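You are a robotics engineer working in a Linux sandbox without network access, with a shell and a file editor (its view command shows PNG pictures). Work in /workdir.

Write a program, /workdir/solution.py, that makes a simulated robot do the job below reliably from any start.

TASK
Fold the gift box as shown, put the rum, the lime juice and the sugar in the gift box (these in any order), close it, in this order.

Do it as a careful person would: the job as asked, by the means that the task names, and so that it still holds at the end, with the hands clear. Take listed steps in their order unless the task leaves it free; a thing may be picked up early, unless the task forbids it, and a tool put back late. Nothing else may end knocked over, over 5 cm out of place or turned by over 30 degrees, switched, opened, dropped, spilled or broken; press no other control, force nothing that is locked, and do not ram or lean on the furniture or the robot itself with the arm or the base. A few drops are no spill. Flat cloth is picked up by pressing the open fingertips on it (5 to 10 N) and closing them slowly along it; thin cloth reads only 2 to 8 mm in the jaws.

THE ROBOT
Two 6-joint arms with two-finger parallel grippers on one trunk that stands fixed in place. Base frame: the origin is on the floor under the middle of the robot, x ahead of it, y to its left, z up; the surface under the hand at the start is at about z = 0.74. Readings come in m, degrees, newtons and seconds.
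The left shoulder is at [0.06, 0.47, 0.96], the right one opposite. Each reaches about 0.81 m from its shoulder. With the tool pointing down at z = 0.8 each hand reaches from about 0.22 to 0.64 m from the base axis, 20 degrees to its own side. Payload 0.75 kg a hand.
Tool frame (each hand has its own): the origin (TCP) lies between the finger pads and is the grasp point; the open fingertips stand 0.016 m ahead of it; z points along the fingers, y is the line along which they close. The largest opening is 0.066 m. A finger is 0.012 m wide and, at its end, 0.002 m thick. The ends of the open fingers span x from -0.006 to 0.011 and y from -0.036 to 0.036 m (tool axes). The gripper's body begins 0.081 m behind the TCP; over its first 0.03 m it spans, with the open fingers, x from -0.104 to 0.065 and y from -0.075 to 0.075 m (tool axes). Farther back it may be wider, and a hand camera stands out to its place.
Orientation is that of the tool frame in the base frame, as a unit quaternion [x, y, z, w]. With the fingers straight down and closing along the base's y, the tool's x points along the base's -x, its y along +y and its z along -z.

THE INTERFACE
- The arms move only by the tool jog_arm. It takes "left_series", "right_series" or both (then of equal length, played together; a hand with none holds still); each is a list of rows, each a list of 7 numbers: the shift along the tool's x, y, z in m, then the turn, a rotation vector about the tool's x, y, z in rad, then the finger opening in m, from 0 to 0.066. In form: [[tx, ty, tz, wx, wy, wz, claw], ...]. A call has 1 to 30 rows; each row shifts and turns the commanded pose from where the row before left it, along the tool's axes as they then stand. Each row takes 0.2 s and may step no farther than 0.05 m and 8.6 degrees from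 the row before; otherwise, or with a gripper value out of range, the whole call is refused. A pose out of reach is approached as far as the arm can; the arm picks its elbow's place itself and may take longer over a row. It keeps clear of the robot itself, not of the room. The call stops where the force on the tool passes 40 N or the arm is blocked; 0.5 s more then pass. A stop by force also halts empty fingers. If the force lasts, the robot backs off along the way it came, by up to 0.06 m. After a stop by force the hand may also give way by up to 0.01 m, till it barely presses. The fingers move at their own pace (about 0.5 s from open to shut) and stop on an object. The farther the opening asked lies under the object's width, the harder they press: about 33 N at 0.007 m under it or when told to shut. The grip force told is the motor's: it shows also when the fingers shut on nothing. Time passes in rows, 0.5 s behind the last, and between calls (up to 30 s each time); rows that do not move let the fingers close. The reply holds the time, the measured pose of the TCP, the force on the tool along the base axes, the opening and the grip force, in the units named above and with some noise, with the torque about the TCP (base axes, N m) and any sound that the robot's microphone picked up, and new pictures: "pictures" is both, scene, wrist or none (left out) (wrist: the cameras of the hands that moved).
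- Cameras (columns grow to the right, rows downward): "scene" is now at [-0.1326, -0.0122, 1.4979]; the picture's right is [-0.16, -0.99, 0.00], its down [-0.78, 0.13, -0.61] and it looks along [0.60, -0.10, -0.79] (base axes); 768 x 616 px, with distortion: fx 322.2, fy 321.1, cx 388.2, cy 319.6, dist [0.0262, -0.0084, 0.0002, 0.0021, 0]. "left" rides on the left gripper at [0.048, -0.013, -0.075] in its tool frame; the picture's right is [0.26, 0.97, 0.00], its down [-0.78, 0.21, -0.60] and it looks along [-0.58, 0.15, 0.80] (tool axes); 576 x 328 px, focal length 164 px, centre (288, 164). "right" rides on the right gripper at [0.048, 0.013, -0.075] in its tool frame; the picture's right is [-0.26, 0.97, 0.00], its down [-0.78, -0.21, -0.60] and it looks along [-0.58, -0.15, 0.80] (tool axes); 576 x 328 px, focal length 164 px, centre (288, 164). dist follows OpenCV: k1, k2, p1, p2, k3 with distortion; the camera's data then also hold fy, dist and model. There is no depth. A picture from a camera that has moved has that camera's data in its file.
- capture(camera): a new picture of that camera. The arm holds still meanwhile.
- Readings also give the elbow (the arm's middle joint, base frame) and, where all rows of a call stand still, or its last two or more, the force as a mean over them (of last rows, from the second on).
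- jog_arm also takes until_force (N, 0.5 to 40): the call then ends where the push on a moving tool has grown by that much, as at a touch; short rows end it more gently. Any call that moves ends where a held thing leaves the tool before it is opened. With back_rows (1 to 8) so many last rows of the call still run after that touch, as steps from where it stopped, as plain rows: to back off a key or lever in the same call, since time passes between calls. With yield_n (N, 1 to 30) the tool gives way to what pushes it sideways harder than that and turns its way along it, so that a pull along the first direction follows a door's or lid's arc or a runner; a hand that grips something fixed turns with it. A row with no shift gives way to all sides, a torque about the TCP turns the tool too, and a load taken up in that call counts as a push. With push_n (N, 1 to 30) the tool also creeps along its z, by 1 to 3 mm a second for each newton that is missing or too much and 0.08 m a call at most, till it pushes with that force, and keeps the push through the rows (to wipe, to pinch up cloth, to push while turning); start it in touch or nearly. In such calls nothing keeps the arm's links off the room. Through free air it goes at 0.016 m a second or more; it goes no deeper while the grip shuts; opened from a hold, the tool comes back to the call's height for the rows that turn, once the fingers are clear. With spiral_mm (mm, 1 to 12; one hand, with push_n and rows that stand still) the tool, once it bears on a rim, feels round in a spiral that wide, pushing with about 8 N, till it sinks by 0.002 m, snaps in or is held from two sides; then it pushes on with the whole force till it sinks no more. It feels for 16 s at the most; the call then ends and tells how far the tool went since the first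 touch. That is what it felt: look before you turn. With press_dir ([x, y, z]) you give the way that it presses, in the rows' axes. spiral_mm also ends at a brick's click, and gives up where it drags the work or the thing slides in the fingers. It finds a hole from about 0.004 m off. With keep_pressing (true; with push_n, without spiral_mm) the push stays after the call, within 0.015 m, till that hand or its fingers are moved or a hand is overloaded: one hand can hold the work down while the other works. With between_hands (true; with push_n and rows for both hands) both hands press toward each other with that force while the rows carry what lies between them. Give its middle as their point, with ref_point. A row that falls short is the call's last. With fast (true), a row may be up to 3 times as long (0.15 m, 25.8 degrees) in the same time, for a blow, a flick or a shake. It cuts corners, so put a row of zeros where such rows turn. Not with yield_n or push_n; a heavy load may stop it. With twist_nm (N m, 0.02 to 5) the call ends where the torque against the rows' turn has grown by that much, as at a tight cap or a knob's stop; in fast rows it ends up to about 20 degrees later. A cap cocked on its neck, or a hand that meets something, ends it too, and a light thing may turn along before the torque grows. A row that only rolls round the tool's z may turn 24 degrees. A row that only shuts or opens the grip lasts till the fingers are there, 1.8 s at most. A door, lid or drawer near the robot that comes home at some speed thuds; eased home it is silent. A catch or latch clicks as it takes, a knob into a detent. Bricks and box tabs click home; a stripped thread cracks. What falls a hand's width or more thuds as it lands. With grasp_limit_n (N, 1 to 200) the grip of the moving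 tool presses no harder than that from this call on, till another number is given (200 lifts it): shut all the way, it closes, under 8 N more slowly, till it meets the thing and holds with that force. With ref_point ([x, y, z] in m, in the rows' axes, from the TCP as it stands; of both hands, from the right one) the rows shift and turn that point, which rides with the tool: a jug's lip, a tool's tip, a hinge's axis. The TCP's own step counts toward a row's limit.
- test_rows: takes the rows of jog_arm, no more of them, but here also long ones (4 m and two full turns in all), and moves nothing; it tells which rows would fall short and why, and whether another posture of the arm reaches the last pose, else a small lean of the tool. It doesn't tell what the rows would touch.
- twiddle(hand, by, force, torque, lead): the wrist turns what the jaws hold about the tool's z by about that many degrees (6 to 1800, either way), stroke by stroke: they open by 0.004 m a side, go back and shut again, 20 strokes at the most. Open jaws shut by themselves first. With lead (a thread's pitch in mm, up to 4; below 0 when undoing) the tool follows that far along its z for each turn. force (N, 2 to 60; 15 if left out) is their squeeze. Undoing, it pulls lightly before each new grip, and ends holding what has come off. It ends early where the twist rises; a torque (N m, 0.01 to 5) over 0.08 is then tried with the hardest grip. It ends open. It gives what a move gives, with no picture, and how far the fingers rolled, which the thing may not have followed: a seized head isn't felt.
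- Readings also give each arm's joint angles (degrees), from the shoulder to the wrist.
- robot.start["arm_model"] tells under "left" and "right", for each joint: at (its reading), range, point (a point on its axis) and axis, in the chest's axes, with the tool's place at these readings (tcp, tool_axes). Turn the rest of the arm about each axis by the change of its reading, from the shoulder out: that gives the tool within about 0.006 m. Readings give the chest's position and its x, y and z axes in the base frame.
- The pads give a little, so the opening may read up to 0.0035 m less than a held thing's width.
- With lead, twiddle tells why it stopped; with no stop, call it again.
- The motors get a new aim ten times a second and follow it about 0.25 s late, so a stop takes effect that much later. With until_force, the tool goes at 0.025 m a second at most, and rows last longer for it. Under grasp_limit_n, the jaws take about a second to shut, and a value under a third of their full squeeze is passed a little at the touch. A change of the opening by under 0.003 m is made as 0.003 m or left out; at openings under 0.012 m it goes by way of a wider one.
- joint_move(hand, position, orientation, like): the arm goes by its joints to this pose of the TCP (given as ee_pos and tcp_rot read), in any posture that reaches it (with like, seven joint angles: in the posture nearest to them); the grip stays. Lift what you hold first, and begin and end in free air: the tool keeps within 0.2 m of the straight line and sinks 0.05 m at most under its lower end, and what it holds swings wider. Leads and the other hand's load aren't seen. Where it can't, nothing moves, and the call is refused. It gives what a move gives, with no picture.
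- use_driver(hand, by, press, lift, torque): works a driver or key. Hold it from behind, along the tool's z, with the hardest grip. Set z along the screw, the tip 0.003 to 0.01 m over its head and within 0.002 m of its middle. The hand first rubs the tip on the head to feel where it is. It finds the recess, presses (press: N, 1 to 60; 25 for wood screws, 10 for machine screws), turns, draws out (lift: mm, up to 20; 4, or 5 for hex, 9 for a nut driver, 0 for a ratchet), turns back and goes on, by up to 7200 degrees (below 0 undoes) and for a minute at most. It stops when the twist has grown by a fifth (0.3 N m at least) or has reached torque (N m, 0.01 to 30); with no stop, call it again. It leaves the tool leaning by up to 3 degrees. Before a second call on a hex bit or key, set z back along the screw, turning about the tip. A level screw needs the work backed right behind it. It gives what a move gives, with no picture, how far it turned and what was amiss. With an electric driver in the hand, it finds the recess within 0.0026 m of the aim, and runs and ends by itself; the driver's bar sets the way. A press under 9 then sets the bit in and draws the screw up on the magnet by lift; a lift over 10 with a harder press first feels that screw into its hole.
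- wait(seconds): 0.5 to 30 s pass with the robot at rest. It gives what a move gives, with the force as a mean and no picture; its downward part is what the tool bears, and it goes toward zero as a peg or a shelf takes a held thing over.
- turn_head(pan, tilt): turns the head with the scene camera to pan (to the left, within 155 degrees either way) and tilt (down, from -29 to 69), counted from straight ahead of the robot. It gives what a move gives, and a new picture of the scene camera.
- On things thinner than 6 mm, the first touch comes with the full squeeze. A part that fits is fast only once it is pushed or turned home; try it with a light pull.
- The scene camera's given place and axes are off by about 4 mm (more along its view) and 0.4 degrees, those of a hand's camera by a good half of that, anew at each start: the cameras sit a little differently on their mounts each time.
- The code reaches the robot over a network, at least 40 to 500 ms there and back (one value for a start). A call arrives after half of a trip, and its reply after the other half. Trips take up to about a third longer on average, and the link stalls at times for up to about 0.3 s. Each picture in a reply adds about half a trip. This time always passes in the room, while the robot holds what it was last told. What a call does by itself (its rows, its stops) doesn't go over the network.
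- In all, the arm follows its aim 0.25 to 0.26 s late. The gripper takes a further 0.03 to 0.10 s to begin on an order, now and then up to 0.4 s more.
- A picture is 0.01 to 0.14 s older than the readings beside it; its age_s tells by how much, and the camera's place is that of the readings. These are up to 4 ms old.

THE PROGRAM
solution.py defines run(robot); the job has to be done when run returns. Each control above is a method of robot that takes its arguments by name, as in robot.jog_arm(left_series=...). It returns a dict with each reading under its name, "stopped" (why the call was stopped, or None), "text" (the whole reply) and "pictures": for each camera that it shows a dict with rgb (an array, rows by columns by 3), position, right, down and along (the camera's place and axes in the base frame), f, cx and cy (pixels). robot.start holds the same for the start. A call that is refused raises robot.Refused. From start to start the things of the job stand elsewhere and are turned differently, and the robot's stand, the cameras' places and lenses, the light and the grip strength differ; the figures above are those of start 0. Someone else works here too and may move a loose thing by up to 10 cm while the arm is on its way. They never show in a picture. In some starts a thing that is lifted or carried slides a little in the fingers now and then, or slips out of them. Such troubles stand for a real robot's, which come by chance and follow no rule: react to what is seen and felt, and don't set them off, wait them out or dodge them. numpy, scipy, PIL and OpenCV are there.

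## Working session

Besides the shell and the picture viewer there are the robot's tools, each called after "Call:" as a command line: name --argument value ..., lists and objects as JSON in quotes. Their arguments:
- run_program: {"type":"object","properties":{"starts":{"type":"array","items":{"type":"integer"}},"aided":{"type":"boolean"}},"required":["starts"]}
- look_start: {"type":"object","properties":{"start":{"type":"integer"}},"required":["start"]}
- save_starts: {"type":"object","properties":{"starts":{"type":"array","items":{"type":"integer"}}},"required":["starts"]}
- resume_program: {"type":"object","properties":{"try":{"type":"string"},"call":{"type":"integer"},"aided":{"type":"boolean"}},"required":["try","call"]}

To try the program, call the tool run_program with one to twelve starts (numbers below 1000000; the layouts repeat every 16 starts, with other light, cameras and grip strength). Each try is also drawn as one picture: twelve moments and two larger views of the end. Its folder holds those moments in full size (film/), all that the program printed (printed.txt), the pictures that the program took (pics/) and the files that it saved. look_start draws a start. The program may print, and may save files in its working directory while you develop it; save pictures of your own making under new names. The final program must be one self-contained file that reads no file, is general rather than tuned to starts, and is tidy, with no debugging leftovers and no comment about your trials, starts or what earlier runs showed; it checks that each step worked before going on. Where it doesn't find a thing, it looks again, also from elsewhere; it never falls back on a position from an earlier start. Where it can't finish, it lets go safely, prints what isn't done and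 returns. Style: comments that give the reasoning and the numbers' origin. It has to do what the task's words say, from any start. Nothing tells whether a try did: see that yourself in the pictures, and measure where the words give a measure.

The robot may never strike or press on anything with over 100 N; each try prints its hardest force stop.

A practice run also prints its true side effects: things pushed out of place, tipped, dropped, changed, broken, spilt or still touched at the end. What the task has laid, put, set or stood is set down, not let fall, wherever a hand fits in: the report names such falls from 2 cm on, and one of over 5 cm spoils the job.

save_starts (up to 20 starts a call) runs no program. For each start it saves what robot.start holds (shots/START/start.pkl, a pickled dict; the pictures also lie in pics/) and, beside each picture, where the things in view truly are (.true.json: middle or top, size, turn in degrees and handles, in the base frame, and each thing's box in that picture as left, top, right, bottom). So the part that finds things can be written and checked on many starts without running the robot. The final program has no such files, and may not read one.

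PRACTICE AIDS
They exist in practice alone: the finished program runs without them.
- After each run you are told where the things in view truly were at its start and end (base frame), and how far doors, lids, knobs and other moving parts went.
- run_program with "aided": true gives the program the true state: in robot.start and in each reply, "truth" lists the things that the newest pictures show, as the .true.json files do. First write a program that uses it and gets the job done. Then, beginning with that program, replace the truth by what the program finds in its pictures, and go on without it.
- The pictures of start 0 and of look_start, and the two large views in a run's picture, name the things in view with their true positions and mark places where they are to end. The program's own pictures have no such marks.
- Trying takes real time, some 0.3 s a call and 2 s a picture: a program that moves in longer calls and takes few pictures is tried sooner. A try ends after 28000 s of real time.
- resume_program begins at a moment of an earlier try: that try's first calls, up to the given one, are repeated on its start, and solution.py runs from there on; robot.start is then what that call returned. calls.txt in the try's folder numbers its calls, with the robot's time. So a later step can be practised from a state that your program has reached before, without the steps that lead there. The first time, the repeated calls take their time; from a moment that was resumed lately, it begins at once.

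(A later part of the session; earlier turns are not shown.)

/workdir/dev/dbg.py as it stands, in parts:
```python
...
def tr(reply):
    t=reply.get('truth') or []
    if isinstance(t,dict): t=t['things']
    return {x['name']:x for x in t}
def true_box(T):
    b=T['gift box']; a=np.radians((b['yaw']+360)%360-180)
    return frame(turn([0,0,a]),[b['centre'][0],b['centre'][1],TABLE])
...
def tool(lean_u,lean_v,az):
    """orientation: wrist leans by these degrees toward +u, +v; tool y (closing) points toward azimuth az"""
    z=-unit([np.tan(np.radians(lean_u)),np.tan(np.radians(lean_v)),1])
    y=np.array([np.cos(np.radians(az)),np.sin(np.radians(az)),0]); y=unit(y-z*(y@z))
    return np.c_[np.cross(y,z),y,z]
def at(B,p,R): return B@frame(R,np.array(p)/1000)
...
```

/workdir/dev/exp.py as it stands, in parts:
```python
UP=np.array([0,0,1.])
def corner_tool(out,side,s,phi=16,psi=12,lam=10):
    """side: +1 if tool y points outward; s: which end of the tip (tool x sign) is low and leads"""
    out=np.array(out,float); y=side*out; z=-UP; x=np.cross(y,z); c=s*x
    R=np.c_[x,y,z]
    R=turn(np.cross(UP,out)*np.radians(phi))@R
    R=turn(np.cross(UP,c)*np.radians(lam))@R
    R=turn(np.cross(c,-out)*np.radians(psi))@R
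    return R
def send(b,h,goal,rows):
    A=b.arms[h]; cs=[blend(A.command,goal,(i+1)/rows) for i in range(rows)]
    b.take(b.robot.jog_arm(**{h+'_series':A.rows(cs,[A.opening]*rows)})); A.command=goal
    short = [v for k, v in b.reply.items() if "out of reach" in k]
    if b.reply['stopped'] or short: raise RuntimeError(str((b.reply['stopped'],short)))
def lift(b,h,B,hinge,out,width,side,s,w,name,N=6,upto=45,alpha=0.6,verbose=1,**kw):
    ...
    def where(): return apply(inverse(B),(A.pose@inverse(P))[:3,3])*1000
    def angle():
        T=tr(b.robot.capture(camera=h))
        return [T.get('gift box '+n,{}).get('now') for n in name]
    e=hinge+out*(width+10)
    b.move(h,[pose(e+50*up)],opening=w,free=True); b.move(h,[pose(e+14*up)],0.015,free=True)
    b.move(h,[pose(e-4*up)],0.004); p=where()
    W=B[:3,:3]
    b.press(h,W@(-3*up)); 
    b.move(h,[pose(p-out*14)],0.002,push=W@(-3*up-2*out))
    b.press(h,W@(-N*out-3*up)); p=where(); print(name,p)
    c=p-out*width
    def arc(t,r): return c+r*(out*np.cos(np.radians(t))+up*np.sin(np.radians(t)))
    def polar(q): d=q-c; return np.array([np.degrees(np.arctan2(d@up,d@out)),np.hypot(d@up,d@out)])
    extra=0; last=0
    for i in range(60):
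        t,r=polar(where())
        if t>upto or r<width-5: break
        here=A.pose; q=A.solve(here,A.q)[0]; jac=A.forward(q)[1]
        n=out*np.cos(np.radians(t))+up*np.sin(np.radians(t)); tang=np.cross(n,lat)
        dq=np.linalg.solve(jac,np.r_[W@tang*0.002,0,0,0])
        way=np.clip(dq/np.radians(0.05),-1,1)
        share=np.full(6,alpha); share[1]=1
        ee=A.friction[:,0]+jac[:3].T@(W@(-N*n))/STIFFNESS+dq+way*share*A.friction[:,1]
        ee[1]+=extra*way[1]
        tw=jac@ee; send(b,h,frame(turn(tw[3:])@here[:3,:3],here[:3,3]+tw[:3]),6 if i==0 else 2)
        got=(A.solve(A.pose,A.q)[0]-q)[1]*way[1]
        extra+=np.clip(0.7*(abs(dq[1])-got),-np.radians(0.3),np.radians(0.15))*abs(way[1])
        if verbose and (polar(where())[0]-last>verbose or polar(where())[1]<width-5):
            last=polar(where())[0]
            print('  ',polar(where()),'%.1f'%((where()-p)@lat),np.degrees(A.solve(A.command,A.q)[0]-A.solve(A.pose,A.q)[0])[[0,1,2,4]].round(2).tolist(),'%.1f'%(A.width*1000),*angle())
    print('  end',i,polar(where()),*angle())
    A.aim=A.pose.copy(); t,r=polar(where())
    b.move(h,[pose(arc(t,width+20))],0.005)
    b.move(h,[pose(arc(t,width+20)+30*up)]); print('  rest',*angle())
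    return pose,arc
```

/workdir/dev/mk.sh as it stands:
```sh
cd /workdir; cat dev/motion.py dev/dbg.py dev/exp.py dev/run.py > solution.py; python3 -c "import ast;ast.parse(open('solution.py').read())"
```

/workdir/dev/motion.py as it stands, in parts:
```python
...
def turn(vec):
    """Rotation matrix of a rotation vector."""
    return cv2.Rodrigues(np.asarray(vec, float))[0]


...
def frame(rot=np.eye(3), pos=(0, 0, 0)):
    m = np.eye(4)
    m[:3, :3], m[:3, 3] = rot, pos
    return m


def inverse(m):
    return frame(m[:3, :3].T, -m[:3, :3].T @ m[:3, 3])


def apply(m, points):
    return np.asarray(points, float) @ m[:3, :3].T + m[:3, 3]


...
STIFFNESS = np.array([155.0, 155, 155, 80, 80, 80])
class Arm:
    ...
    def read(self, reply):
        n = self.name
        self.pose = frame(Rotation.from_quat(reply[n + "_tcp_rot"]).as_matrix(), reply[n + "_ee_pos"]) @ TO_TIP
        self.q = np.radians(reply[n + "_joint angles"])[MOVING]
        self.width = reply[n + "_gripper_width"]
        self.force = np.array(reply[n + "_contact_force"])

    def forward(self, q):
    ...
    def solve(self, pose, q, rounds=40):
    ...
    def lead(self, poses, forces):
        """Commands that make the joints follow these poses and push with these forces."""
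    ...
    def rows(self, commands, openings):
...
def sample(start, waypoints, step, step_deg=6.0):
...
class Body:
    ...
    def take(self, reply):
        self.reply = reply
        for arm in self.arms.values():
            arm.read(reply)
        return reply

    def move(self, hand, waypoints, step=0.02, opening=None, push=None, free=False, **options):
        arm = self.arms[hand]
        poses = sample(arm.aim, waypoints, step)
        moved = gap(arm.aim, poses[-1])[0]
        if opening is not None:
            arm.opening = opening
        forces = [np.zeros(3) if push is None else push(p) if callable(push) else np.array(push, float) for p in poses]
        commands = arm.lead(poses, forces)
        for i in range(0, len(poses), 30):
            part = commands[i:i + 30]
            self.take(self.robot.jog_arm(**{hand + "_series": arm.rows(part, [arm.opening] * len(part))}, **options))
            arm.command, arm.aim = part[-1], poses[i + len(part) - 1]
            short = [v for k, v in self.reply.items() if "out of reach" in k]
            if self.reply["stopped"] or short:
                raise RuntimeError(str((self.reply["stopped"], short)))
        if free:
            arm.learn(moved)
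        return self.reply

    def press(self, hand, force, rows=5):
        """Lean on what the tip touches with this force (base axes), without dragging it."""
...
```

```bash
cd /workdir; python3 - <<'EOF'
s=open('dev/motion.py').read()
s=s.replace("""        commands = arm.lead(poses, forces)
        for i in range(0, len(poses), 30):
            part = commands[i:i + 30]
            self.take(self.robot.jog_arm(**{hand + "_series": arm.rows(part, [arm.opening] * len(part))}, **options))
            arm.command, arm.aim = part[-1], poses[i + len(part) - 1]
            short = [v for k, v in self.reply.items() if "out of reach" in k]
            if self.reply["stopped"] or short:
                raise RuntimeError(str((self.reply["stopped"], short)))
""","""        commands = arm.lead(poses, forces)
        arm.aim = poses[-1]
        self.play(hand, commands, **options)
""")
s=s.replace("""    def move(self, hand""","""    def play(self, hand, commands, **options):
        arm = self.arms[hand]
        commands = sample(arm.command, commands, 0.04, 8.0)
        for i in range(0, len(commands), 30):
            part = commands[i:i + 30]
            self.take(self.robot.jog_arm(**{hand + "_series": arm.rows(part, [arm.opening] * len(part))}, **options))
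            arm.command = part[-1]
            short = [v for k, v in self.reply.items() if "out of reach" in k]
            if self.reply["stopped"] or short:
                raise RuntimeError(str((self.reply["stopped"], short)))

    def move(self, hand""")
open('dev/motion.py','w').write(s)
s=open('dev/exp.py').read()
s=s.replace("""        if verbose and (""","""        if polar(where())[1]>=width-5: best=(polar(where()),(where()-p)@lat,np.degrees(A.solve(A.command,A.q)[0]-A.solve(A.pose,A.q)[0])[[0,1,2,4]].round(2).tolist(),round(A.width*1000,1))
        if verbose and (""").replace("print('  end',i,polar(where()),*angle())","print('  end',i,polar(where()),*angle(),'last good',*best,end='')").replace("print(name,p)","print(name,N,kw,p,end='')").replace("extra=0; last=0","extra=0; last=0; best=()")
open('dev/exp.py','w').write(s)
EOF
cat > dev/run.py <<'EOF'
def run(robot):
    b=Body(robot); B=true_box(tr(robot.start)); L=b.arms['left']; I=np.eye(4)
    RH=tool(0,-35,170); 
    b.move('right',[at(B,[-20,-40,120],RH)],opening=0,free=True); b.move('right',[at(B,[-20,-40,20],RH)],free=True)
    b.move('right',[at(B,[-20,-40,3],RH)],0.005)
    b.press('right',[0,0,-13])
    for kw in (dict(N=2.5),dict(N=4),dict(N=9),dict(phi=28),dict(phi=8,psi=6,lam=6),dict(psi=0,lam=0)):
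        B=true_box(tr(robot.capture(camera='scene')))
        pose,arc=lift(b,'left',B,[-114,93,0],[0,1,0],58,1,-1,0.04,['right front ear'],verbose=0,**kw)
        b.move('left',[pose(arc(60,80)),pose(arc(0,50)+[0,0,40])]); b.move('left',[pose(arc(0,50)-[0,0,3])],0.01); b.move('left',[pose(arc(0,50)+[0,0,40])])
EOF
sh dev/mk.sh
```

```text
(no output)
```

Call:
run_program --starts '[2]' --aided true

```text
start 2: the program ran to its end; ended at 181 s after 130 calls; force stops 0; side effects: kit box is still touched; picture: runs/023_start2/film.png
truly, at the start (base frame, m): gift box middle [0.467, 0.046, 0.741], turned -170.0 degrees; rum middle [0.461, 0.421, 0.751], turned 130.0 degrees; gift box inside top [0.467, 0.044, 0.743], turned -170.0 degrees; lime juice middle [0.501, -0.428, 0.75], turned -160.0 degrees; sugar middle [0.352, -0.358, 0.751], turned 93.0 degrees; gift box right front ear middle [0.329, 0.146, 0.741], turned to -0.0 degrees (shut 90.0, open 0.0); gift box right lid wing middle [0.403, -0.214, 0.741], turned to 0.0 degrees (shut 90.0, open 0.0); gift box right side middle [0.351, 0.025, 0.741], turned to 0.0 degrees (shut 90.0, open 0.0); gift box right back ear middle [0.372, -0.096, 0.741], turned to 0.0 degrees (shut 90.0, open 0.0); gift box lid middle [0.509, -0.192, 0.741], turned to 0.0 degrees (shut 90.0, open 0.0); gift box front wall middle [0.446, 0.167, 0.741], turned to -0.0 degrees (shut 90.0, open 0.0); gift box wall top middle [0.44, 0.196, 0.741], turned to -0.0 degrees (shut 90.0, open 0.0); gift box inner wall middle [0.435, 0.225, 0.741], turned to -0.0 degrees (shut 90.0, open 0.0); gift box lid flap middle [0.528, -0.304, 0.741], turned to 0.0 degrees (shut 90.0, open 0.0); gift box back wall middle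 [0.488, -0.076, 0.741], turned to -0.0 degrees (shut 90.0, open 0.0); gift box left lid wing middle [0.616, -0.177, 0.741], turned to 0.0 degrees (shut 90.0, open 0.0)
truly, at the end (base frame, m): gift box middle [0.469, 0.045, 0.741], turned -170.0 degrees; rum middle [0.461, 0.421, 0.751], turned 130.0 degrees; gift box inside top [0.47, 0.043, 0.743], turned -170.0 degrees; lime juice middle [0.501, -0.428, 0.75], turned -160.0 degrees; sugar middle [0.352, -0.358, 0.751], turned 93.0 degrees; gift box right front ear middle [0.331, 0.144, 0.746], turned to 8.3 degrees (shut 90.0, open 0.0); gift box back wall middle [0.491, -0.077, 0.741], turned to 0.1 degrees (shut 90.0, open 0.0); gift box right side middle [0.353, 0.024, 0.741], turned to 0.1 degrees (shut 90.0, open 0.0); gift box right back ear middle [0.375, -0.097, 0.742], turned to 0.1 degrees (shut 90.0, open 0.0); gift box front wall middle [0.447, 0.166, 0.742], turned to -0.0 degrees (shut 90.0, open 0.0); gift box wall top middle [0.442, 0.195, 0.742], turned to -0.0 degrees (shut 90.0, open 0.0); gift box inner wall middle [0.437, 0.224, 0.742], turned to -0.0 degrees (shut 90.0, open 0.0); gift box left side middle [0.586, 0.066, 0.742], turned to 0.1 degrees (shut 90.0, open 0.0); gift box left back ear middle [0.607, -0.055, 0.742], turned to 0.1 degrees (shut 90.0, open 0.0); gift box lid middle [0.512, -0.193, 0.742], turned to -0.1 degrees (shut 90.0, open 0.0); gift box left front ear middle [0.564, 0.186, 0.742], turned to -0.0 degrees (shut 90.0, open 0.0)
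truly, parts that move: gift box right front ear turns from 90 (shut) to 0 (open) degrees: -0 at the start, -0.1 to 36.9 on the way, 8.3 at the end; gift box right lid wing turns from 90 (shut) to 0 (open) degrees: 0 at the start, 0 to 0 on the way, 0 at the end; gift box right side turns from 90 (shut) to 0 (open) degrees: 0 at the start, 0 to 0.9 on the way, 0.1 at the end; gift box right back ear turns from 90 (shut) to 0 (open) degrees: 0 at the start, 0 to 0.1 on the way, 0.1 at the end; gift box lid turns from 90 (shut) to 0 (open) degrees: 0 at the start, -0.1 to 0 on the way, -0.1 at the end; gift box front wall turns from 90 (shut) to 0 (open) degrees: -0 at the start, -0 to -0 on the way, -0 at the end; gift box wall top turns from 90 (shut) to 0 (open) degrees: -0 at the start, -0 to -0 on the way, -0 at the end; gift box inner wall turns from 90 (shut) to 0 (open) degrees: -0 at the start, -0 to -0 on the way, -0 at the end
['right front ear'] 2.5 {} [-109.3  151.3   -2.5]  end 8 [26.4 51.2] -0.0 last good [19.1 54.4] -8.233360654959725 [0.02, -1.76, -0.04, -0.4] 40.0  rest -0.0
['right front ear'] 4 {} [-112.5  151.1   -2.4]  end 15 [46.5 54.6] 9.3 last good [46.5 54.6] -6.506330062552081 [0.22, -1.72, 0.25, -0.6] 40.0  rest 9.3
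['right front ear'] 9 {} [-110.3  148.    -2.2]  end 4 [14.8 49.3] 28.7 last good [ 4.  56.2] -1.1639130747391135 [0.47, -2.39, -0.85, -1.08] 41.8  rest 11.4
['right front ear'] 6 {'phi': 28} [-106.1  138.2   -0.9]  end 2 [ 8.3 51.4] 32.5 last good [ 3.7 54.7] -0.3367671789201694 [0.08, -1.87, 0.07, -0.58] 40.3  rest 13.4
['right front ear'] 6 {'phi': 8, 'psi': 6, 'lam': 6} [-115.   147.7   -1.4]  end 9 [26.2 50.7] 36.9 last good [22.  53.5] -2.914841730921097 [0.42, -1.69, -0.18, -0.69] 40.5  rest 15.0
['right front ear'] 6 {'psi': 0, 'lam': 0} [-116.2  147.2    1.5]  end 4 [18.3 48.9] 32.8 last good [12.2 53. ] -1.8724189997905256 [0.35, -1.46, -0.42, -0.54] 40.3  rest 13.0
```

```bash
cd /workdir; tail -3 runs/023_start2/calls.txt | cut -c1-200; cat > dev/run.py <<'EOF'
def run(robot):
    b=Body(robot); B=true_box(tr(robot.start)); L=b.arms['left']; I=np.eye(4)
    RH=tool(0,-40,170); 
    b.move('right',[at(B,[20,-60,120],RH)],opening=0,free=True); b.move('right',[at(B,[20,-60,20],RH)],free=True)
    b.move('right',[at(B,[20,-60,3],RH)],0.005)
    b.press('right',[0,0,-13])
    def ear():
        T=tr(robot.capture(camera='left'))
        if 'gift box right front ear' not in T: T=tr(robot.capture(camera='scene'))
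        return T.get('gift box right front ear',{}).get('now',-99)
    for k in range(4):
        B=true_box(tr(robot.capture(camera='scene')))
        pose,arc=lift(b,'left',B,[-114,93,0],[0,1,0],58,1,-1,0.04,['right front ear'],verbose=0,N=4,upto=30)
        if ear()>5: break
    b.move('left',[pose(arc(0,80)+[0,0,30])],opening=0.002); R=tool(0,25,90)
    def go(*ts): b.move('left',[at(B,arc(t,r)+[0,0,4],R) for t,r in ts],0.008)
    go((0,80),(0,45))
    def sweep(a,c): go(*[(t,42) for t in np.linspace(a,c,8)])
    last=0
    for t in (30,45,60,75,90,105,120,140,160):
        sweep(last,t); a=ear(); last=max(0,0.3*t-10); sweep(t,last); r=ear(); print(t,a,r,end=' | ')
        if t in (60,120): robot.wait(seconds=30); print('wait',ear(),end=' ');sweep(last,t); robot.wait(seconds=20); a=ear(); sweep(t,last); print('held',a,ear(),end=' | ')
    robot.wait(seconds=30); print('wait',ear())
EOF
sh dev/mk.sh
```

```text
128 177.4 s jog_arm
129 179.2 s jog_arm
130 180.6 s jog_arm
```

Call:
run_program --starts '[2]' --aided true

```text
start 2: the program crashed; ended at 74 s after 53 calls; force stops 1, the hardest at 40 N; side effects: kit box is still touched; kit box right front ear is still touched; picture: runs/024_start2/film.png
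truly, at the start (base frame, m): gift box middle [0.467, 0.046, 0.741], turned -170.0 degrees; rum middle [0.461, 0.421, 0.751], turned 130.0 degrees; gift box inside top [0.467, 0.044, 0.743], turned -170.0 degrees; lime juice middle [0.501, -0.428, 0.75], turned -160.0 degrees; sugar middle [0.352, -0.358, 0.751], turned 93.0 degrees; gift box right front ear middle [0.329, 0.146, 0.741], turned to -0.0 degrees (shut 90.0, open 0.0); gift box right lid wing middle [0.403, -0.214, 0.741], turned to 0.0 degrees (shut 90.0, open 0.0); gift box right side middle [0.351, 0.025, 0.741], turned to 0.0 degrees (shut 90.0, open 0.0); gift box right back ear middle [0.372, -0.096, 0.741], turned to 0.0 degrees (shut 90.0, open 0.0); gift box lid middle [0.509, -0.192, 0.741], turned to 0.0 degrees (shut 90.0, open 0.0); gift box front wall middle [0.446, 0.167, 0.741], turned to -0.0 degrees (shut 90.0, open 0.0); gift box wall top middle [0.44, 0.196, 0.741], turned to -0.0 degrees (shut 90.0, open 0.0); gift box inner wall middle [0.435, 0.225, 0.741], turned to -0.0 degrees (shut 90.0, open 0.0); gift box lid flap middle [0.528, -0.304, 0.741], turned to 0.0 degrees (shut 90.0, open 0.0); gift box back wall middle [0.488, -0.076, 0.741], turned to -0.0 degrees (shut 90.0, open 0.0); gift box left lid wing middle [0.616, -0.177, 0.741], turned to 0.0 degrees (shut 90.0, open 0.0)
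truly, at the end (base frame, m): gift box middle [0.473, 0.042, 0.741], turned -168.0 degrees; rum middle [0.461, 0.421, 0.751], turned 130.0 degrees; gift box inside top [0.474, 0.04, 0.743], turned -168.0 degrees; lime juice middle [0.501, -0.428, 0.75], turned -160.0 degrees; sugar middle [0.352, -0.358, 0.751], turned 93.0 degrees; gift box right front ear middle [0.333, 0.138, 0.745], turned to 6.4 degrees (shut 90.0, open 0.0); gift box back wall middle [0.498, -0.079, 0.741], turned to 0.0 degrees (shut 90.0, open 0.0); gift box wall top middle [0.442, 0.192, 0.742], turned to -0.1 degrees (shut 90.0, open 0.0); gift box inner wall middle [0.437, 0.221, 0.742], turned to -0.0 degrees (shut 90.0, open 0.0); gift box left back ear middle [0.613, -0.055, 0.742], turned to 0.1 degrees (shut 90.0, open 0.0); gift box front wall middle [0.448, 0.163, 0.742], turned to 0.6 degrees (shut 90.0, open 0.0); gift box left side middle [0.589, 0.066, 0.742], turned to 0.2 degrees (shut 90.0, open 0.0); gift box right back ear middle [0.382, -0.102, 0.742], turned to 0.1 degrees (shut 90.0, open 0.0); gift box right side middle [0.357, 0.018, 0.742], turned to 0.6 degrees (shut 90.0, open 0.0); gift box lid middle [0.522, -0.194, 0.742], turned to -0.0 degrees (shut 90.0, open 0.0); gift box left lid wing middle [0.628, -0.176, 0.742], turned to 0.0 degrees (shut 90.0, open 0.0)
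truly, parts that move: gift box right front ear turns from 90 (shut) to 0 (open) degrees: -0 at the start, -0.1 to 31.5 on the way, 6.4 at the end; gift box right lid wing turns from 90 (shut) to 0 (open) degrees: 0 at the start, 0 to 0 on the way, 0 at the end; gift box right side turns from 90 (shut) to 0 (open) degrees: 0 at the start, 0 to 0.9 on the way, 0.6 at the end; gift box right back ear turns from 90 (shut) to 0 (open) degrees: 0 at the start, 0 to 0.1 on the way, 0.1 at the end; gift box lid turns from 90 (shut) to 0 (open) degrees: 0 at the start, -0.1 to 0 on the way, -0 at the end; gift box front wall turns from 90 (shut) to 0 (open) degrees: -0 at the start, -0 to 0.6 on the way, 0.6 at the end; gift box wall top turns from 90 (shut) to 0 (open) degrees: -0 at the start, -0.1 to -0 on the way, -0.1 at the end; gift box inner wall turns from 90 (shut) to 0 (open) degrees: -0 at the start, -0 to -0 on the way, -0 at the end
['right front ear'] 4 {} [-111.5  150.1   -2.5]  end 11 [31.2 52.9] -0.1 last good [24.2 55.2] -5.876645922550324 [0.14, -1.7, -0.27, -0.12] 40.0  rest -0.0
['right front ear'] 4 {} [-114.   150.7   -2.3]  end 12 [32.4 58. ] 31.5 last good [32.4 58. ] -0.6681944777686084 [0.11, -1.69, -0.55, -0.41] 40.5  rest 10.6
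Traceback (most recent call last):
  File "solution.py", line 302, in run
    go((0,80),(0,45))
    ~~^^^^^^^^^^^^^^^
  File "solution.py", line 301, in go
    def go(*ts): b.move('left',[at(B,arc(t,r)+[0,0,4],R) for t,r in ts],0.008)
                 ~~~~~~^^^^^^^^^^^^^^^^^^^^^^^^^^^^^^^^^^^^^^^^^^^^^^^^^^^^^^^
  File "solution.py", line 183, in move
    self.play(hand, commands, **options)
    ~~~~~~~~~^^^^^^^^^^^^^^^^^^^^^^^^^^^
  File "solution.py", line 172, in play
    raise RuntimeError(str((self.reply["stopped"], short)))
RuntimeError: ('stopped in row 10 (left hand): the force on the tool passed its limit at 40 N (the readings are from after the stop); the commanded pose is now the measured one', [])
```

```bash
cd /workdir; python3 - <<'EOF'
s=open('dev/run.py').read()
a=s.index("    b.move('left',[pose(arc(0,80)"); 
s=s[:a]+"""    def go(*ts): b.move('left',[pose(arc(t,r)) for t,r in ts],0.006)
    b.move('left',[pose(arc(10,80))],opening=0.066); go((-3,70),(-3,60),(5,52),(20,44))
    def sweep(a,c): go(*[(t,42) for t in np.linspace(a,c,8)])
    last=20
    for t in (45,60,75,90,105,120,140,160):
        if t==90:
            go((last,80)); b.move('left',[pose(arc(last,80))],opening=0.0); go((10,80),(10,45)); sweep(10,last)
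        sweep(last,t); a=ear(); last=max(0,0.35*t-10); sweep(t,last); r=ear(); print(t,a,r,end=' | ')
        if t in (60,120): robot.wait(seconds=30); print('wait',ear(),end=' ');sweep(last,t); robot.wait(seconds=20); a=ear(); sweep(t,last); print('held',a,ear(),end=' | ')
    robot.wait(seconds=30); print('wait',ear())
"""
s=s.replace("""    def go(*ts): b.move('left',[pose(arc(t,r)) for t,r in ts],0.006)""","""    def go(*ts,**kw): b.move('left',[pose(arc(t,r))@frame(pos=[0,0.02-L.opening/2,0]) for t,r in ts],0.006,**kw)""").replace("b.move('left',[pose(arc(10,80))],opening=0.066);","L.opening=0.06; go((30,80),(10,80));").replace("b.move('left',[pose(arc(last,80))],opening=0.0);","L.opening=0.0;")
open('dev/run.py','w').write(s)
EOF
sh dev/mk.sh
```

```text
(no output)
```

Call:
run_program --starts '[2]' --aided true

```text
start 2: the program ran to its end; ended at 314 s after 121 calls; force stops 0; side effects: kit box is still touched; picture: runs/025_start2/film.png
truly, at the start (base frame, m): gift box middle [0.467, 0.046, 0.741], turned -170.0 degrees; rum middle [0.461, 0.421, 0.751], turned 130.0 degrees; gift box inside top [0.467, 0.044, 0.743], turned -170.0 degrees; lime juice middle [0.501, -0.428, 0.75], turned -160.0 degrees; sugar middle [0.352, -0.358, 0.751], turned 93.0 degrees; gift box right front ear middle [0.329, 0.146, 0.741], turned to -0.0 degrees (shut 90.0, open 0.0); gift box right lid wing middle [0.403, -0.214, 0.741], turned to 0.0 degrees (shut 90.0, open 0.0); gift box right side middle [0.351, 0.025, 0.741], turned to 0.0 degrees (shut 90.0, open 0.0); gift box right back ear middle [0.372, -0.096, 0.741], turned to 0.0 degrees (shut 90.0, open 0.0); gift box lid middle [0.509, -0.192, 0.741], turned to 0.0 degrees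 (shut 90.0, open 0.0); gift box front wall middle [0.446, 0.167, 0.741], turned to -0.0 degrees (shut 90.0, open 0.0); gift box wall top middle [0.44, 0.196, 0.741], turned to -0.0 degrees (shut 90.0, open 0.0); gift box inner wall middle [0.435, 0.225, 0.741], turned to -0.0 degrees (shut 90.0, open 0.0); gift box lid flap middle [0.528, -0.304, 0.741], turned to 0.0 degrees (shut 90.0, open 0.0); gift box back wall middle [0.488, -0.076, 0.741], turned to -0.0 degrees (shut 90.0, open 0.0); gift box left lid wing middle [0.616, -0.177, 0.741], turned to 0.0 degrees (shut 90.0, open 0.0)
truly, at the end (base frame, m): gift box middle [0.473, 0.043, 0.741], turned -168.0 degrees; rum middle [0.461, 0.421, 0.751], turned 130.0 degrees; gift box inside top [0.473, 0.042, 0.743], turned -168.0 degrees; lime juice middle [0.501, -0.428, 0.75], turned -160.0 degrees; sugar middle [0.352, -0.358, 0.751], turned 93.0 degrees; gift box right front ear middle [0.337, 0.112, 0.771], turned to 85.0 degrees (shut 90.0, open 0.0); gift box back wall middle [0.499, -0.077, 0.741], turned to 0.1 degrees (shut 90.0, open 0.0); gift box front wall middle [0.446, 0.164, 0.742], turned to 0.2 degrees (shut 90.0, open 0.0); gift box left back ear middle [0.614, -0.051, 0.742], turned to 0.2 degrees (shut 90.0, open 0.0); gift box left side middle [0.588, 0.069, 0.742], turned to 0.2 degrees (shut 90.0, open 0.0); gift box inner wall middle [0.433, 0.222, 0.742], turned to -0.0 degrees (shut 90.0, open 0.0); gift box right side middle [0.357, 0.018, 0.742], turned to 0.1 degrees (shut 90.0, open 0.0); gift box right back ear middle [0.383, -0.102, 0.742], turned to 0.2 degrees (shut 90.0, open 0.0); gift box lid middle [0.524, -0.192, 0.742], turned to -0.1 degrees (shut 90.0, open 0.0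); gift box left lid wing middle [0.63, -0.173, 0.742], turned to 0.0 degrees (shut 90.0, open 0.0); gift box left front ear middle [0.562, 0.188, 0.742], turned to 0.1 degrees (shut 90.0, open 0.0)
truly, parts that move: gift box right front ear turns from 90 (shut) to 0 (open) degrees: -0 at the start, -0.1 to 159.3 on the way, 85 at the end; gift box right lid wing turns from 90 (shut) to 0 (open) degrees: 0 at the start, 0 to 0 on the way, 0 at the end; gift box right side turns from 90 (shut) to 0 (open) degrees: 0 at the start, 0 to 0.9 on the way, 0.1 at the end; gift box right back ear turns from 90 (shut) to 0 (open) degrees: 0 at the start, 0 to 0.2 on the way, 0.2 at the end; gift box lid turns from 90 (shut) to 0 (open) degrees: 0 at the start, -0.1 to 0 on the way, -0.1 at the end; gift box front wall turns from 90 (shut) to 0 (open) degrees: -0 at the start, -0 to 0.3 on the way, 0.2 at the end; gift box wall top turns from 90 (shut) to 0 (open) degrees: -0 at the start, -0 to -0 on the way, -0 at the end; gift box inner wall turns from 90 (shut) to 0 (open) degrees: -0 at the start, -0 to -0 on the way, -0 at the end
['right front ear'] 4 {} [-107.9  150.6   -2.5]  end 8 [22.9 52. ] -0.0 last good [12.2 57.7] -4.81839232199583 [0.21, -2.3, -0.46, -0.92] 41.3  rest -0.0
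['right front ear'] 4 {} [-113.4  151.    -2.6]  end 10 [30.8 54.2] 3.6 last good [30.8 54.2] -6.116334667400309 [0.03, -1.75, -0.15, -0.01] 40.0  rest 3.6
['right front ear'] 4 {} [-111.   149.3   -2.3]  end 10 [26.6 50.7] 37.0 last good [19.  53.8] -5.747719662905666 [0.25, -1.94, 0.03, -0.8] 40.3  rest 14.6
45 52.2 16.4 | 60 63.5 32.2 | wait 30.7 held 66.4 37.4 | 75 74.2 39.7 | 90 86.9 48.8 | 105 98.1 51.0 | 120 111.5 57.9 | wait 57.9 held 113.8 66.8 | 140 137.2 74.0 | 160 159.3 85.0 | wait 85.0
```

```bash
cd /workdir; cat >> dev/exp.py <<'EOF'
def flick(b,h,B,hinge,out,width,side,s,w,name,N=6,upto=30,alpha=0.8,step=3,**kw):
    A=b.arms[h]; out=np.array(out,float); hinge=np.array(hinge,float); up=UP; lat=np.cross(up,out)
    R=corner_tool(out,side,s,**kw); P=frame(pos=[-s*0.0055,-side*w/2,0])
    def pose(p): return at(B,p,R)@P
    def where(): return apply(inverse(B),(A.pose@inverse(P))[:3,3])*1000
    def angle():
        T=tr(b.robot.capture(camera=h))
        return [T.get('gift box '+n,{}).get('now') for n in name]
    e=hinge+out*(width+10)
    b.move(h,[pose(e+40*up)],opening=w,free=True); b.move(h,[pose(e+14*up)],0.015,free=True)
    b.move(h,[pose(e-4*up)],0.004); p=where()
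    W=B[:3,:3]
    b.press(h,W@(-3*up)); 
    b.move(h,[pose(p-out*14)],0.002,push=W@(-3*up-2*out))
    b.press(h,W@(-N*out-3*up)); p=where(); print(N,alpha,step,kw,p,end=' ')
    c=p-out*width
    def arc(t,r): return c+r*(out*np.cos(np.radians(t))+up*np.sin(np.radians(t)))
    def polar(q): d=q-c; return np.array([np.degrees(np.arctan2(d@up,d@out)),np.hypot(d@up,d@out)])
    def commands(degs,extra):
        t0=polar(where())[0]; here=A.pose; q=A.solve(here,A.q)[0]; cs=[]
        for d in degs:
            t=t0+d; n=out*np.cos(np.radians(t))+up*np.sin(np.radians(t))
            goal=frame(pos=W@(arc(t,width)-arc(t0,width))/1000)@here
            q=A.solve(goal,q)[0]; jac=A.forward(q)[1]
            dq=np.linalg.solve(jac,np.r_[W@np.cross(n,lat)*0.002,0,0,0])
            way=np.clip(dq/np.radians(0.05),-1,1)
            share=np.full(6,alpha); share[1]=1
            ee=A.friction[:,0]+jac[:3].T@(W@(-N*n))/STIFFNESS+way*share*A.friction[:,1]
            ee[1]+=extra*way[1]
            tw=jac@ee; cs.append(frame(turn(tw[3:])@goal[:3,:3],goal[:3,3]+tw[:3]))
        return cs
    extra=0
    for i in range(8):
        z=where()[2]; send(b,h,commands([2],extra)[0],6 if i==0 else 2)
        if where()[2]-z>0.9 and i: break
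        extra+=np.radians(0.15)
    print('i',i,polar(where()),'w%.1f'%(A.width*1000),end=' ')
    t0=polar(where())[0]
    b.play(h,commands(np.arange(2+step,upto-t0+step,step),extra))
    a=angle(); print('end',polar(where()),'%.1f'%((where()-p)@lat),'w%.1f'%(A.width*1000),*a,end=' ')
    A.aim=A.pose.copy(); t,r=polar(where())
    b.move(h,[pose(arc(t,width+20))],0.005)
    b.move(h,[pose(arc(t,width+20)+10*up)]); a=angle(); print('rest',*a)
    return pose,arc,a
EOF
cat > dev/run.py <<'EOF'
def run(robot):
    b=Body(robot); B=true_box(tr(robot.start)); L=b.arms['left']; I=np.eye(4)
    RH=tool(5,-40,170); 
    b.move('right',[at(B,[20,-40,120],RH)],opening=0,free=True); b.move('right',[at(B,[20,-40,20],RH)],free=True)
    b.move('right',[at(B,[20,-40,3],RH)],0.005)
    b.press('right',[0,0,-14])
    for kw in (dict(N=6,upto=10),dict(N=6,upto=15),dict(N=4),dict(N=6),dict(N=8),dict(N=6,step=8),dict(N=6,alpha=1),dict(N=6,alpha=0.4),dict(N=6,phi=8,psi=6,lam=6),dict(N=6,phi=25),dict(N=10,step=6),dict(N=8,psi=25,phi=22)):
        B=true_box(tr(robot.capture(camera='scene')))
        pose,arc,a=flick(b,'left',B,[-91.5,0,0],[-1,0,0],53,-1,-1,0.03,['right side'],**kw)
        if a[0] and a[0]>5: break
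EOF
sh dev/mk.sh
```

```text
(no output)
```

Call:
run_program --starts '[2]' --aided true

```text
start 2: the program ran to its end; ended at 243 s after 172 calls; force stops 0; side effects: kit box is still touched; picture: runs/026_start2/film.png
truly, at the start (base frame, m): gift box middle [0.467, 0.046, 0.741], turned -170.0 degrees; rum middle [0.461, 0.421, 0.751], turned 130.0 degrees; gift box inside top [0.467, 0.044, 0.743], turned -170.0 degrees; lime juice middle [0.501, -0.428, 0.75], turned -160.0 degrees; sugar middle [0.352, -0.358, 0.751], turned 93.0 degrees; gift box right front ear middle [0.329, 0.146, 0.741], turned to -0.0 degrees (shut 90.0, open 0.0); gift box right lid wing middle [0.403, -0.214, 0.741], turned to 0.0 degrees (shut 90.0, open 0.0); gift box right side middle [0.351, 0.025, 0.741], turned to 0.0 degrees (shut 90.0, open 0.0); gift box right back ear middle [0.372, -0.096, 0.741], turned to 0.0 degrees (shut 90.0, open 0.0); gift box lid middle [0.509, -0.192, 0.741], turned to 0.0 degrees (shut 90.0, open 0.0); gift box front wall middle [0.446, 0.167, 0.741], turned to -0.0 degrees (shut 90.0, open 0.0); gift box wall top middle [0.44, 0.196, 0.741], turned to -0.0 degrees (shut 90.0, open 0.0); gift box inner wall middle [0.435, 0.225, 0.741], turned to -0.0 degrees (shut 90.0, open 0.0); gift box lid flap middle [0.528, -0.304, 0.741], turned to 0.0 degrees (shut 90.0, open 0.0); gift box back wall middle [0.488, -0.076, 0.741], turned to -0.0 degrees (shut 90.0, open 0.0); gift box left lid wing middle [0.616, -0.177, 0.741], turned to 0.0 degrees (shut 90.0, open 0.0)
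truly, at the end (base frame, m): gift box middle [0.472, 0.044, 0.741], turned -168.0 degrees; rum middle [0.461, 0.421, 0.751], turned 130.0 degrees; lime juice middle [0.501, -0.428, 0.75], turned -160.0 degrees; sugar middle [0.352, -0.358, 0.751], turned 93.0 degrees; gift box back wall middle [0.497, -0.077, 0.741], turned to 0.0 degrees (shut 90.0, open 0.0); gift box right side middle [0.356, 0.02, 0.742], turned to 0.4 degrees (shut 90.0, open 0.0); gift box left side middle [0.588, 0.067, 0.742], turned to 0.1 degrees (shut 90.0, open 0.0); gift box left back ear middle [0.612, -0.053, 0.742], turned to 0.1 degrees (shut 90.0, open 0.0); gift box right front ear middle [0.332, 0.14, 0.742], turned to -0.0 degrees (shut 90.0, open 0.0); gift box right back ear middle [0.381, -0.1, 0.742], turned to 0.0 degrees (shut 90.0, open 0.0); gift box front wall middle [0.447, 0.165, 0.742], turned to 0.0 degrees (shut 90.0, open 0.0); gift box lid middle [0.52, -0.193, 0.742], turned to -0.0 degrees (shut 90.0, open 0.0); gift box left front ear middle [0.563, 0.187, 0.742], turned to -0.0 degrees (shut 90.0, open 0.0); gift box wall top middle [0.442, 0.194, 0.742], turned to -0.0 degrees (shut 90.0, open 0.0); gift box left lid wing middle [0.627, -0.175, 0.742], turned to 0.0 degrees (shut 90.0, open 0.0); gift box inner wall middle [0.436, 0.223, 0.742], turned to -0.0 degrees (shut 90.0, open 0.0)
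truly, parts that move: gift box right front ear turns from 90 (shut) to 0 (open) degrees: -0 at the start, -0 to -0 on the way, -0 at the end; gift box right lid wing turns from 90 (shut) to 0 (open) degrees: 0 at the start, 0 to 0 on the way, -0 at the end; gift box right side turns from 90 (shut) to 0 (open) degrees: 0 at the start, 0 to 7.6 on the way, 0.4 at the end; gift box right back ear turns from 90 (shut) to 0 (open) degrees: 0 at the start, 0 to 0 on the way, 0 at the end; gift box lid turns from 90 (shut) to 0 (open) degrees: 0 at the start, 0 to 0 on the way, -0 at the end; gift box front wall turns from 90 (shut) to 0 (open) degrees: -0 at the start, -0 to 0.1 on the way, 0 at the end; gift box wall top turns from 90 (shut) to 0 (open) degrees: -0 at the start, -0 to -0 on the way, -0 at the end; gift box inner wall turns from 90 (shut) to 0 (open) degrees: -0 at the start, -0 to -0 on the way, -0 at the end
6 0.8 3 {} [-145.8   -3.4   -1.9] i 1 [ 4.5 52.8] w31.0 end [14.1 41.4] -0.6 w30.0 0.3 rest 0.3
6 0.8 3 {} [-145.4   -6.4   -1.8] i 1 [13.  42.9] w30.0 end [13.  42.9] 2.9 w30.0 0.8 rest 0.8
4 0.8 3 {} [-145.5   -1.6   -2. ] i 1 [ 4.7 53.2] w30.5 end [34.2 48.7] 1.1 w30.0 0.2 rest 0.2
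6 0.8 3 {} [-145.4   -3.5   -1.9] i 1 [ 3.2 53.4] w30.7 end [36.9 46.2] -0.8 w30.0 0.3 rest 0.3
8 0.8 3 {} [-145.2   -7.2   -1.9] i 1 [ 3.8 52.4] w31.0 end [39.4 40.9] 1.3 w30.0 0.4 rest 0.4
6 0.8 8 {} [-145.2   -8.8   -2. ] i 1 [12.  43.5] w30.0 end [47.3 37.3] 2.0 w30.0 0.7 rest 0.7
6 1 3 {} [-145.9   -7.7   -2.1] i 1 [16.5 42.5] w30.0 end [44.7 35.6] 8.7 w30.0 0.7 rest 0.7
6 0.4 3 {} [-145.6   -8.3   -2. ] i 1 [16.9 42.8] w30.0 end [39.7 36.3] 6.1 w30.0 0.3 rest 0.3
6 0.8 3 {'phi': 8, 'psi': 6, 'lam': 6} [-145.3   -0.2   -2.1] i 1 [10.9 45.2] w30.0 end [44. 36.] 2.7 w30.0 0.6 rest 0.6
6 0.8 3 {'phi': 25} [-146.3   -3.7   -1.1] i 1 [ 2.9 53.1] w30.7 end [32.9 42.1] -2.9 w30.0 0.2 rest 0.2
10 0.8 6 {} [-144.7   -0.5   -1.8] i 1 [ 7.5 52.8] w31.5 end [36.4 34.4] -7.3 w30.0 0.0 rest 0.0
8 0.8 3 {'psi': 25, 'phi': 22} [-145.1   -3.8   -2. ] i 2 [15.5 37.9] w30.0 end [50.1 26.6] -4.6 w30.0 0.4 rest 0.4
```

```bash
cd /workdir; cat > dev/run.py <<'EOF'
def run(robot):
    b=Body(robot); B=true_box(tr(robot.start)); L=b.arms['left']; I=np.eye(4)
    def E(): return np.degrees(L.solve(L.command,L.q)[0]-L.solve(L.pose,L.q)[0])[[0,1,2,4]].round(2).tolist(),round(L.width*1000,1)
    RH=tool(0,-40,170); 
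    b.move('right',[at(B,[-10,-50,120],RH)],opening=0,free=True); b.move('right',[at(B,[-10,-50,20],RH)],free=True)
    b.move('right',[at(B,[-10,-50,3],RH)],0.005)
    b.press('right',[0,0,-14])
    def ear():
        T=tr(robot.capture(camera='left'))
        if 'gift box right front ear' not in T: T=tr(robot.capture(camera='scene'))
        return T.get('gift box right front ear',{}).get('now',-99)
    for k in range(5):
        B=true_box(tr(robot.capture(camera='scene')))
        pose,arc=lift(b,'left',B,[-114,93,0],[0,1,0],58,1,-1,0.04,['right front ear'],verbose=0,N=5,upto=30)
        if ear()>8: break
    def go(*ts,**kw): b.move('left',[pose(arc(t,r))@frame(pos=[0,0.02-L.opening/2,0]) for t,r in ts],0.004,**kw)
    L.opening=0.06; go((30,80),(10,80)); go((-3,70),(-3,60),(5,52),(20,44))
    def sweep(a,c): go(*[(t,46) for t in np.linspace(a,c,5)])
    ts=[20,50,70,90,110,90,70,50,30,50,70,90,110,30]
    for a,c in zip(ts,ts[1:]): sweep(a,c); print(c,ear(),*E())
    go((30,80),(60,90)); L.opening=0.0; go((120,85),(120,46)); print('rest',ear()); go((90,46),(45,46),(3,46)); print('flat',ear()); go((90,46)); print(ear())
    go((3,46)); robot.wait(seconds=30); go((90,46)); print(ear())
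EOF
sh dev/mk.sh
```

```text
(no output)
```

Call:
run_program --starts '[2]' --aided true

```text
start 2: the program ran to its end; ended at 173 s after 87 calls; force stops 0; side effects: kit box is still touched; picture: runs/027_start2/film.png
truly, at the start (base frame, m): gift box middle [0.467, 0.046, 0.741], turned -170.0 degrees; rum middle [0.461, 0.421, 0.751], turned 130.0 degrees; gift box inside top [0.467, 0.044, 0.743], turned -170.0 degrees; lime juice middle [0.501, -0.428, 0.75], turned -160.0 degrees; sugar middle [0.352, -0.358, 0.751], turned 93.0 degrees; gift box right front ear middle [0.329, 0.146, 0.741], turned to -0.0 degrees (shut 90.0, open 0.0); gift box right lid wing middle [0.403, -0.214, 0.741], turned to 0.0 degrees (shut 90.0, open 0.0); gift box right side middle [0.351, 0.025, 0.741], turned to 0.0 degrees (shut 90.0, open 0.0); gift box right back ear middle [0.372, -0.096, 0.741], turned to 0.0 degrees (shut 90.0, open 0.0); gift box lid middle [0.509, -0.192, 0.741], turned to 0.0 degrees (shut 90.0, open 0.0); gift box front wall middle [0.446, 0.167, 0.741], turned to -0.0 degrees (shut 90.0, open 0.0); gift box wall top middle [0.44, 0.196, 0.741], turned to -0.0 degrees (shut 90.0, open 0.0); gift box inner wall middle [0.435, 0.225, 0.741], turned to -0.0 degrees (shut 90.0, open 0.0); gift box lid flap middle [0.528, -0.304, 0.741], turned to 0.0 degrees (shut 90.0, open 0.0); gift box back wall middle [0.488, -0.076, 0.741], turned to -0.0 degrees (shut 90.0, open 0.0); gift box left lid wing middle [0.616, -0.177, 0.741], turned to 0.0 degrees (shut 90.0, open 0.0)
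truly, at the end (base frame, m): gift box middle [0.47, 0.048, 0.741], turned -170.0 degrees; rum middle [0.461, 0.421, 0.751], turned 130.0 degrees; gift box inside top [0.47, 0.046, 0.743], turned -170.0 degrees; lime juice middle [0.501, -0.428, 0.75], turned -160.0 degrees; sugar middle [0.352, -0.358, 0.751], turned 93.0 degrees; gift box right front ear middle [0.333, 0.147, 0.75], turned to 15.8 degrees (shut 90.0, open 0.0); gift box back wall middle [0.492, -0.074, 0.741], turned to 0.1 degrees (shut 90.0, open 0.0); gift box right side middle [0.354, 0.027, 0.741], turned to 0.1 degrees (shut 90.0, open 0.0); gift box right back ear middle [0.375, -0.094, 0.742], turned to 0.1 degrees (shut 90.0, open 0.0); gift box front wall middle [0.448, 0.169, 0.742], turned to -0.0 degrees (shut 90.0, open 0.0); gift box wall top middle [0.443, 0.198, 0.742], turned to -0.0 degrees (shut 90.0, open 0.0); gift box left side middle [0.586, 0.068, 0.742], turned to 0.1 degrees (shut 90.0, open 0.0); gift box left back ear middle [0.608, -0.052, 0.742], turned to 0.1 degrees (shut 90.0, open 0.0); gift box inner wall middle [0.438, 0.227, 0.742], turned to -0.0 degrees (shut 90.0, open 0.0); gift box lid middle [0.512, -0.19, 0.742], turned to -0.1 degrees (shut 90.0, open 0.0); gift box right lid wing middle [0.407, -0.212, 0.742], turned to -0.0 degrees (shut 90.0, open 0.0)
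truly, parts that move: gift box right front ear turns from 90 (shut) to 0 (open) degrees: -0 at the start, -0.1 to 109.8 on the way, 15.8 at the end; gift box right lid wing turns from 90 (shut) to 0 (open) degrees: 0 at the start, 0 to 0 on the way, -0 at the end; gift box right side turns from 90 (shut) to 0 (open) degrees: 0 at the start, 0 to 0.6 on the way, 0.1 at the end; gift box right back ear turns from 90 (shut) to 0 (open) degrees: 0 at the start, 0 to 0.1 on the way, 0.1 at the end; gift box lid turns from 90 (shut) to 0 (open) degrees: 0 at the start, -0.1 to 0 on the way, -0.1 at the end; gift box front wall turns from 90 (shut) to 0 (open) degrees: -0 at the start, -0 to -0 on the way, -0 at the end; gift box wall top turns from 90 (shut) to 0 (open) degrees: -0 at the start, -0 to -0 on the way, -0 at the end; gift box inner wall turns from 90 (shut) to 0 (open) degrees: -0 at the start, -0 to -0 on the way, -0 at the end
['right front ear'] 5 {} [-112.   150.9   -2.3]  end 12 [32.1 54.5] 3.4 last good [32.1 54.5] -5.94513603807178 [0.17, -1.66, -0.34, -0.03] 40.0  rest 3.4
['right front ear'] 5 {} [-112.4  149.7   -2.4]  end 8 [22.8 51.1] 32.1 last good [15.7 55.2] -3.834680734659429 [0.34, -2.05, -0.41, -0.49] 41.0  rest 12.2
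50 54.1 [0.09, -1.68, -0.28, -0.04] 60.0
70 70.6 [0.1, 0.46, -0.14, -0.06] 60.0
90 87.8 [0.13, 0.62, -0.33, 0.03] 60.0
110 109.8 [0.08, 0.38, 0.21, -0.34] 60.0
90 86.2 [-0.25, -1.91, 0.73, -0.65] 60.0
70 68.3 [-0.2, -1.79, 0.71, -0.73] 60.0
50 56.8 [-0.19, -1.88, 1.04, -0.9] 60.0
30 56.8 [-0.17, 0.55, 0.65, -0.49] 60.0
50 56.8 [0.2, -1.78, 0.08, -0.33] 60.0
70 70.8 [0.07, 0.56, -0.21, 0.01] 60.0
90 88.8 [0.16, 0.48, -0.1, -0.12] 60.0
110 109.0 [0.21, 0.48, -0.01, -0.23] 60.0
30 59.7 [-0.13, 0.57, 0.63, -0.63] 60.0
rest 59.7
flat -0.0
19.7
15.8
```

```bash
cd /workdir; cat >> dev/exp.py <<'EOF'
def scoop(b,h,B,hinge,out,width,side,s,w,name,N=5,rise=28,run=35,step=0.003,**kw):
    A=b.arms[h]; out=np.array(out,float); hinge=np.array(hinge,float); up=UP; lat=np.cross(up,out)
    R=corner_tool(out,side,s,**kw); P=frame(pos=[-s*0.0055,-side*w/2,0])
    def pose(p): return at(B,p,R)@P
    def where(): return apply(inverse(B),(A.pose@inverse(P))[:3,3])*1000
    def angle():
        T=tr(b.robot.capture(camera=h))
        return [T.get('gift box '+n,{}).get('now') for n in name], (apply(inverse(B),T['gift box']['centre'])[:2]*1000,T['gift box']['yaw']) if 'gift box' in T else None
    e=hinge+out*(width+8)
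    b.move(h,[pose(e+40*up)],opening=w,free=True); b.move(h,[pose(e+14*up)],0.015,free=True)
    b.move(h,[pose(e-4*up)],0.004); p=where()
    W=B[:3,:3]
    b.press(h,W@(-3*up)); 
    b.move(h,[pose(p-out*12)],0.002,push=W@(-3*up-N*out)); q=where(); print(N,rise,run,kw,q,'w%.1f'%(A.width*1000),end=' ')
    b.move(h,[pose(p-out*(12+run)+up*rise)],step,push=W@(-N*out))
    a,box=angle(); print('end',where(),'w%.1f'%(A.width*1000),*a,box,end=' ')
    A.aim=A.pose.copy(); q=where()
    b.move(h,[pose(q+25*out+10*up)],0.005)
    a,box=angle(); print('rest',*a)
    return pose,a
EOF
cat > dev/run.py <<'EOF'
def run(robot):
    b=Body(robot); B=true_box(tr(robot.start)); L=b.arms['left']; I=np.eye(4)
    RH=tool(5,-40,170)
    for P,kw in ((4,dict(N=4)),(6,dict(N=6,run=25)),(2,dict(N=3,run=25))):
        B=true_box(tr(robot.capture(camera='scene')))
        b.move('right',[at(B,[40,-10,120],RH)],opening=0,free=True); b.move('right',[at(B,[40,-10,20],RH)],free=True)
        b.move('right',[at(B,[40,-10,3],RH)],0.005)
        b.press('right',[0,0,-P])
        pose,a=scoop(b,'left',B,[-91.5,-10,0],[-1,0,0],53,-1,-1,0.03,['right side'],**kw)
        b.arms['right'].aim=b.arms['right'].pose.copy(); b.move('right',[frame(pos=[0,0,.05])@b.arms['right'].aim])
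        if a[0] and a[0]>5: break
EOF
sh dev/mk.sh
```

```text
(no output)
```

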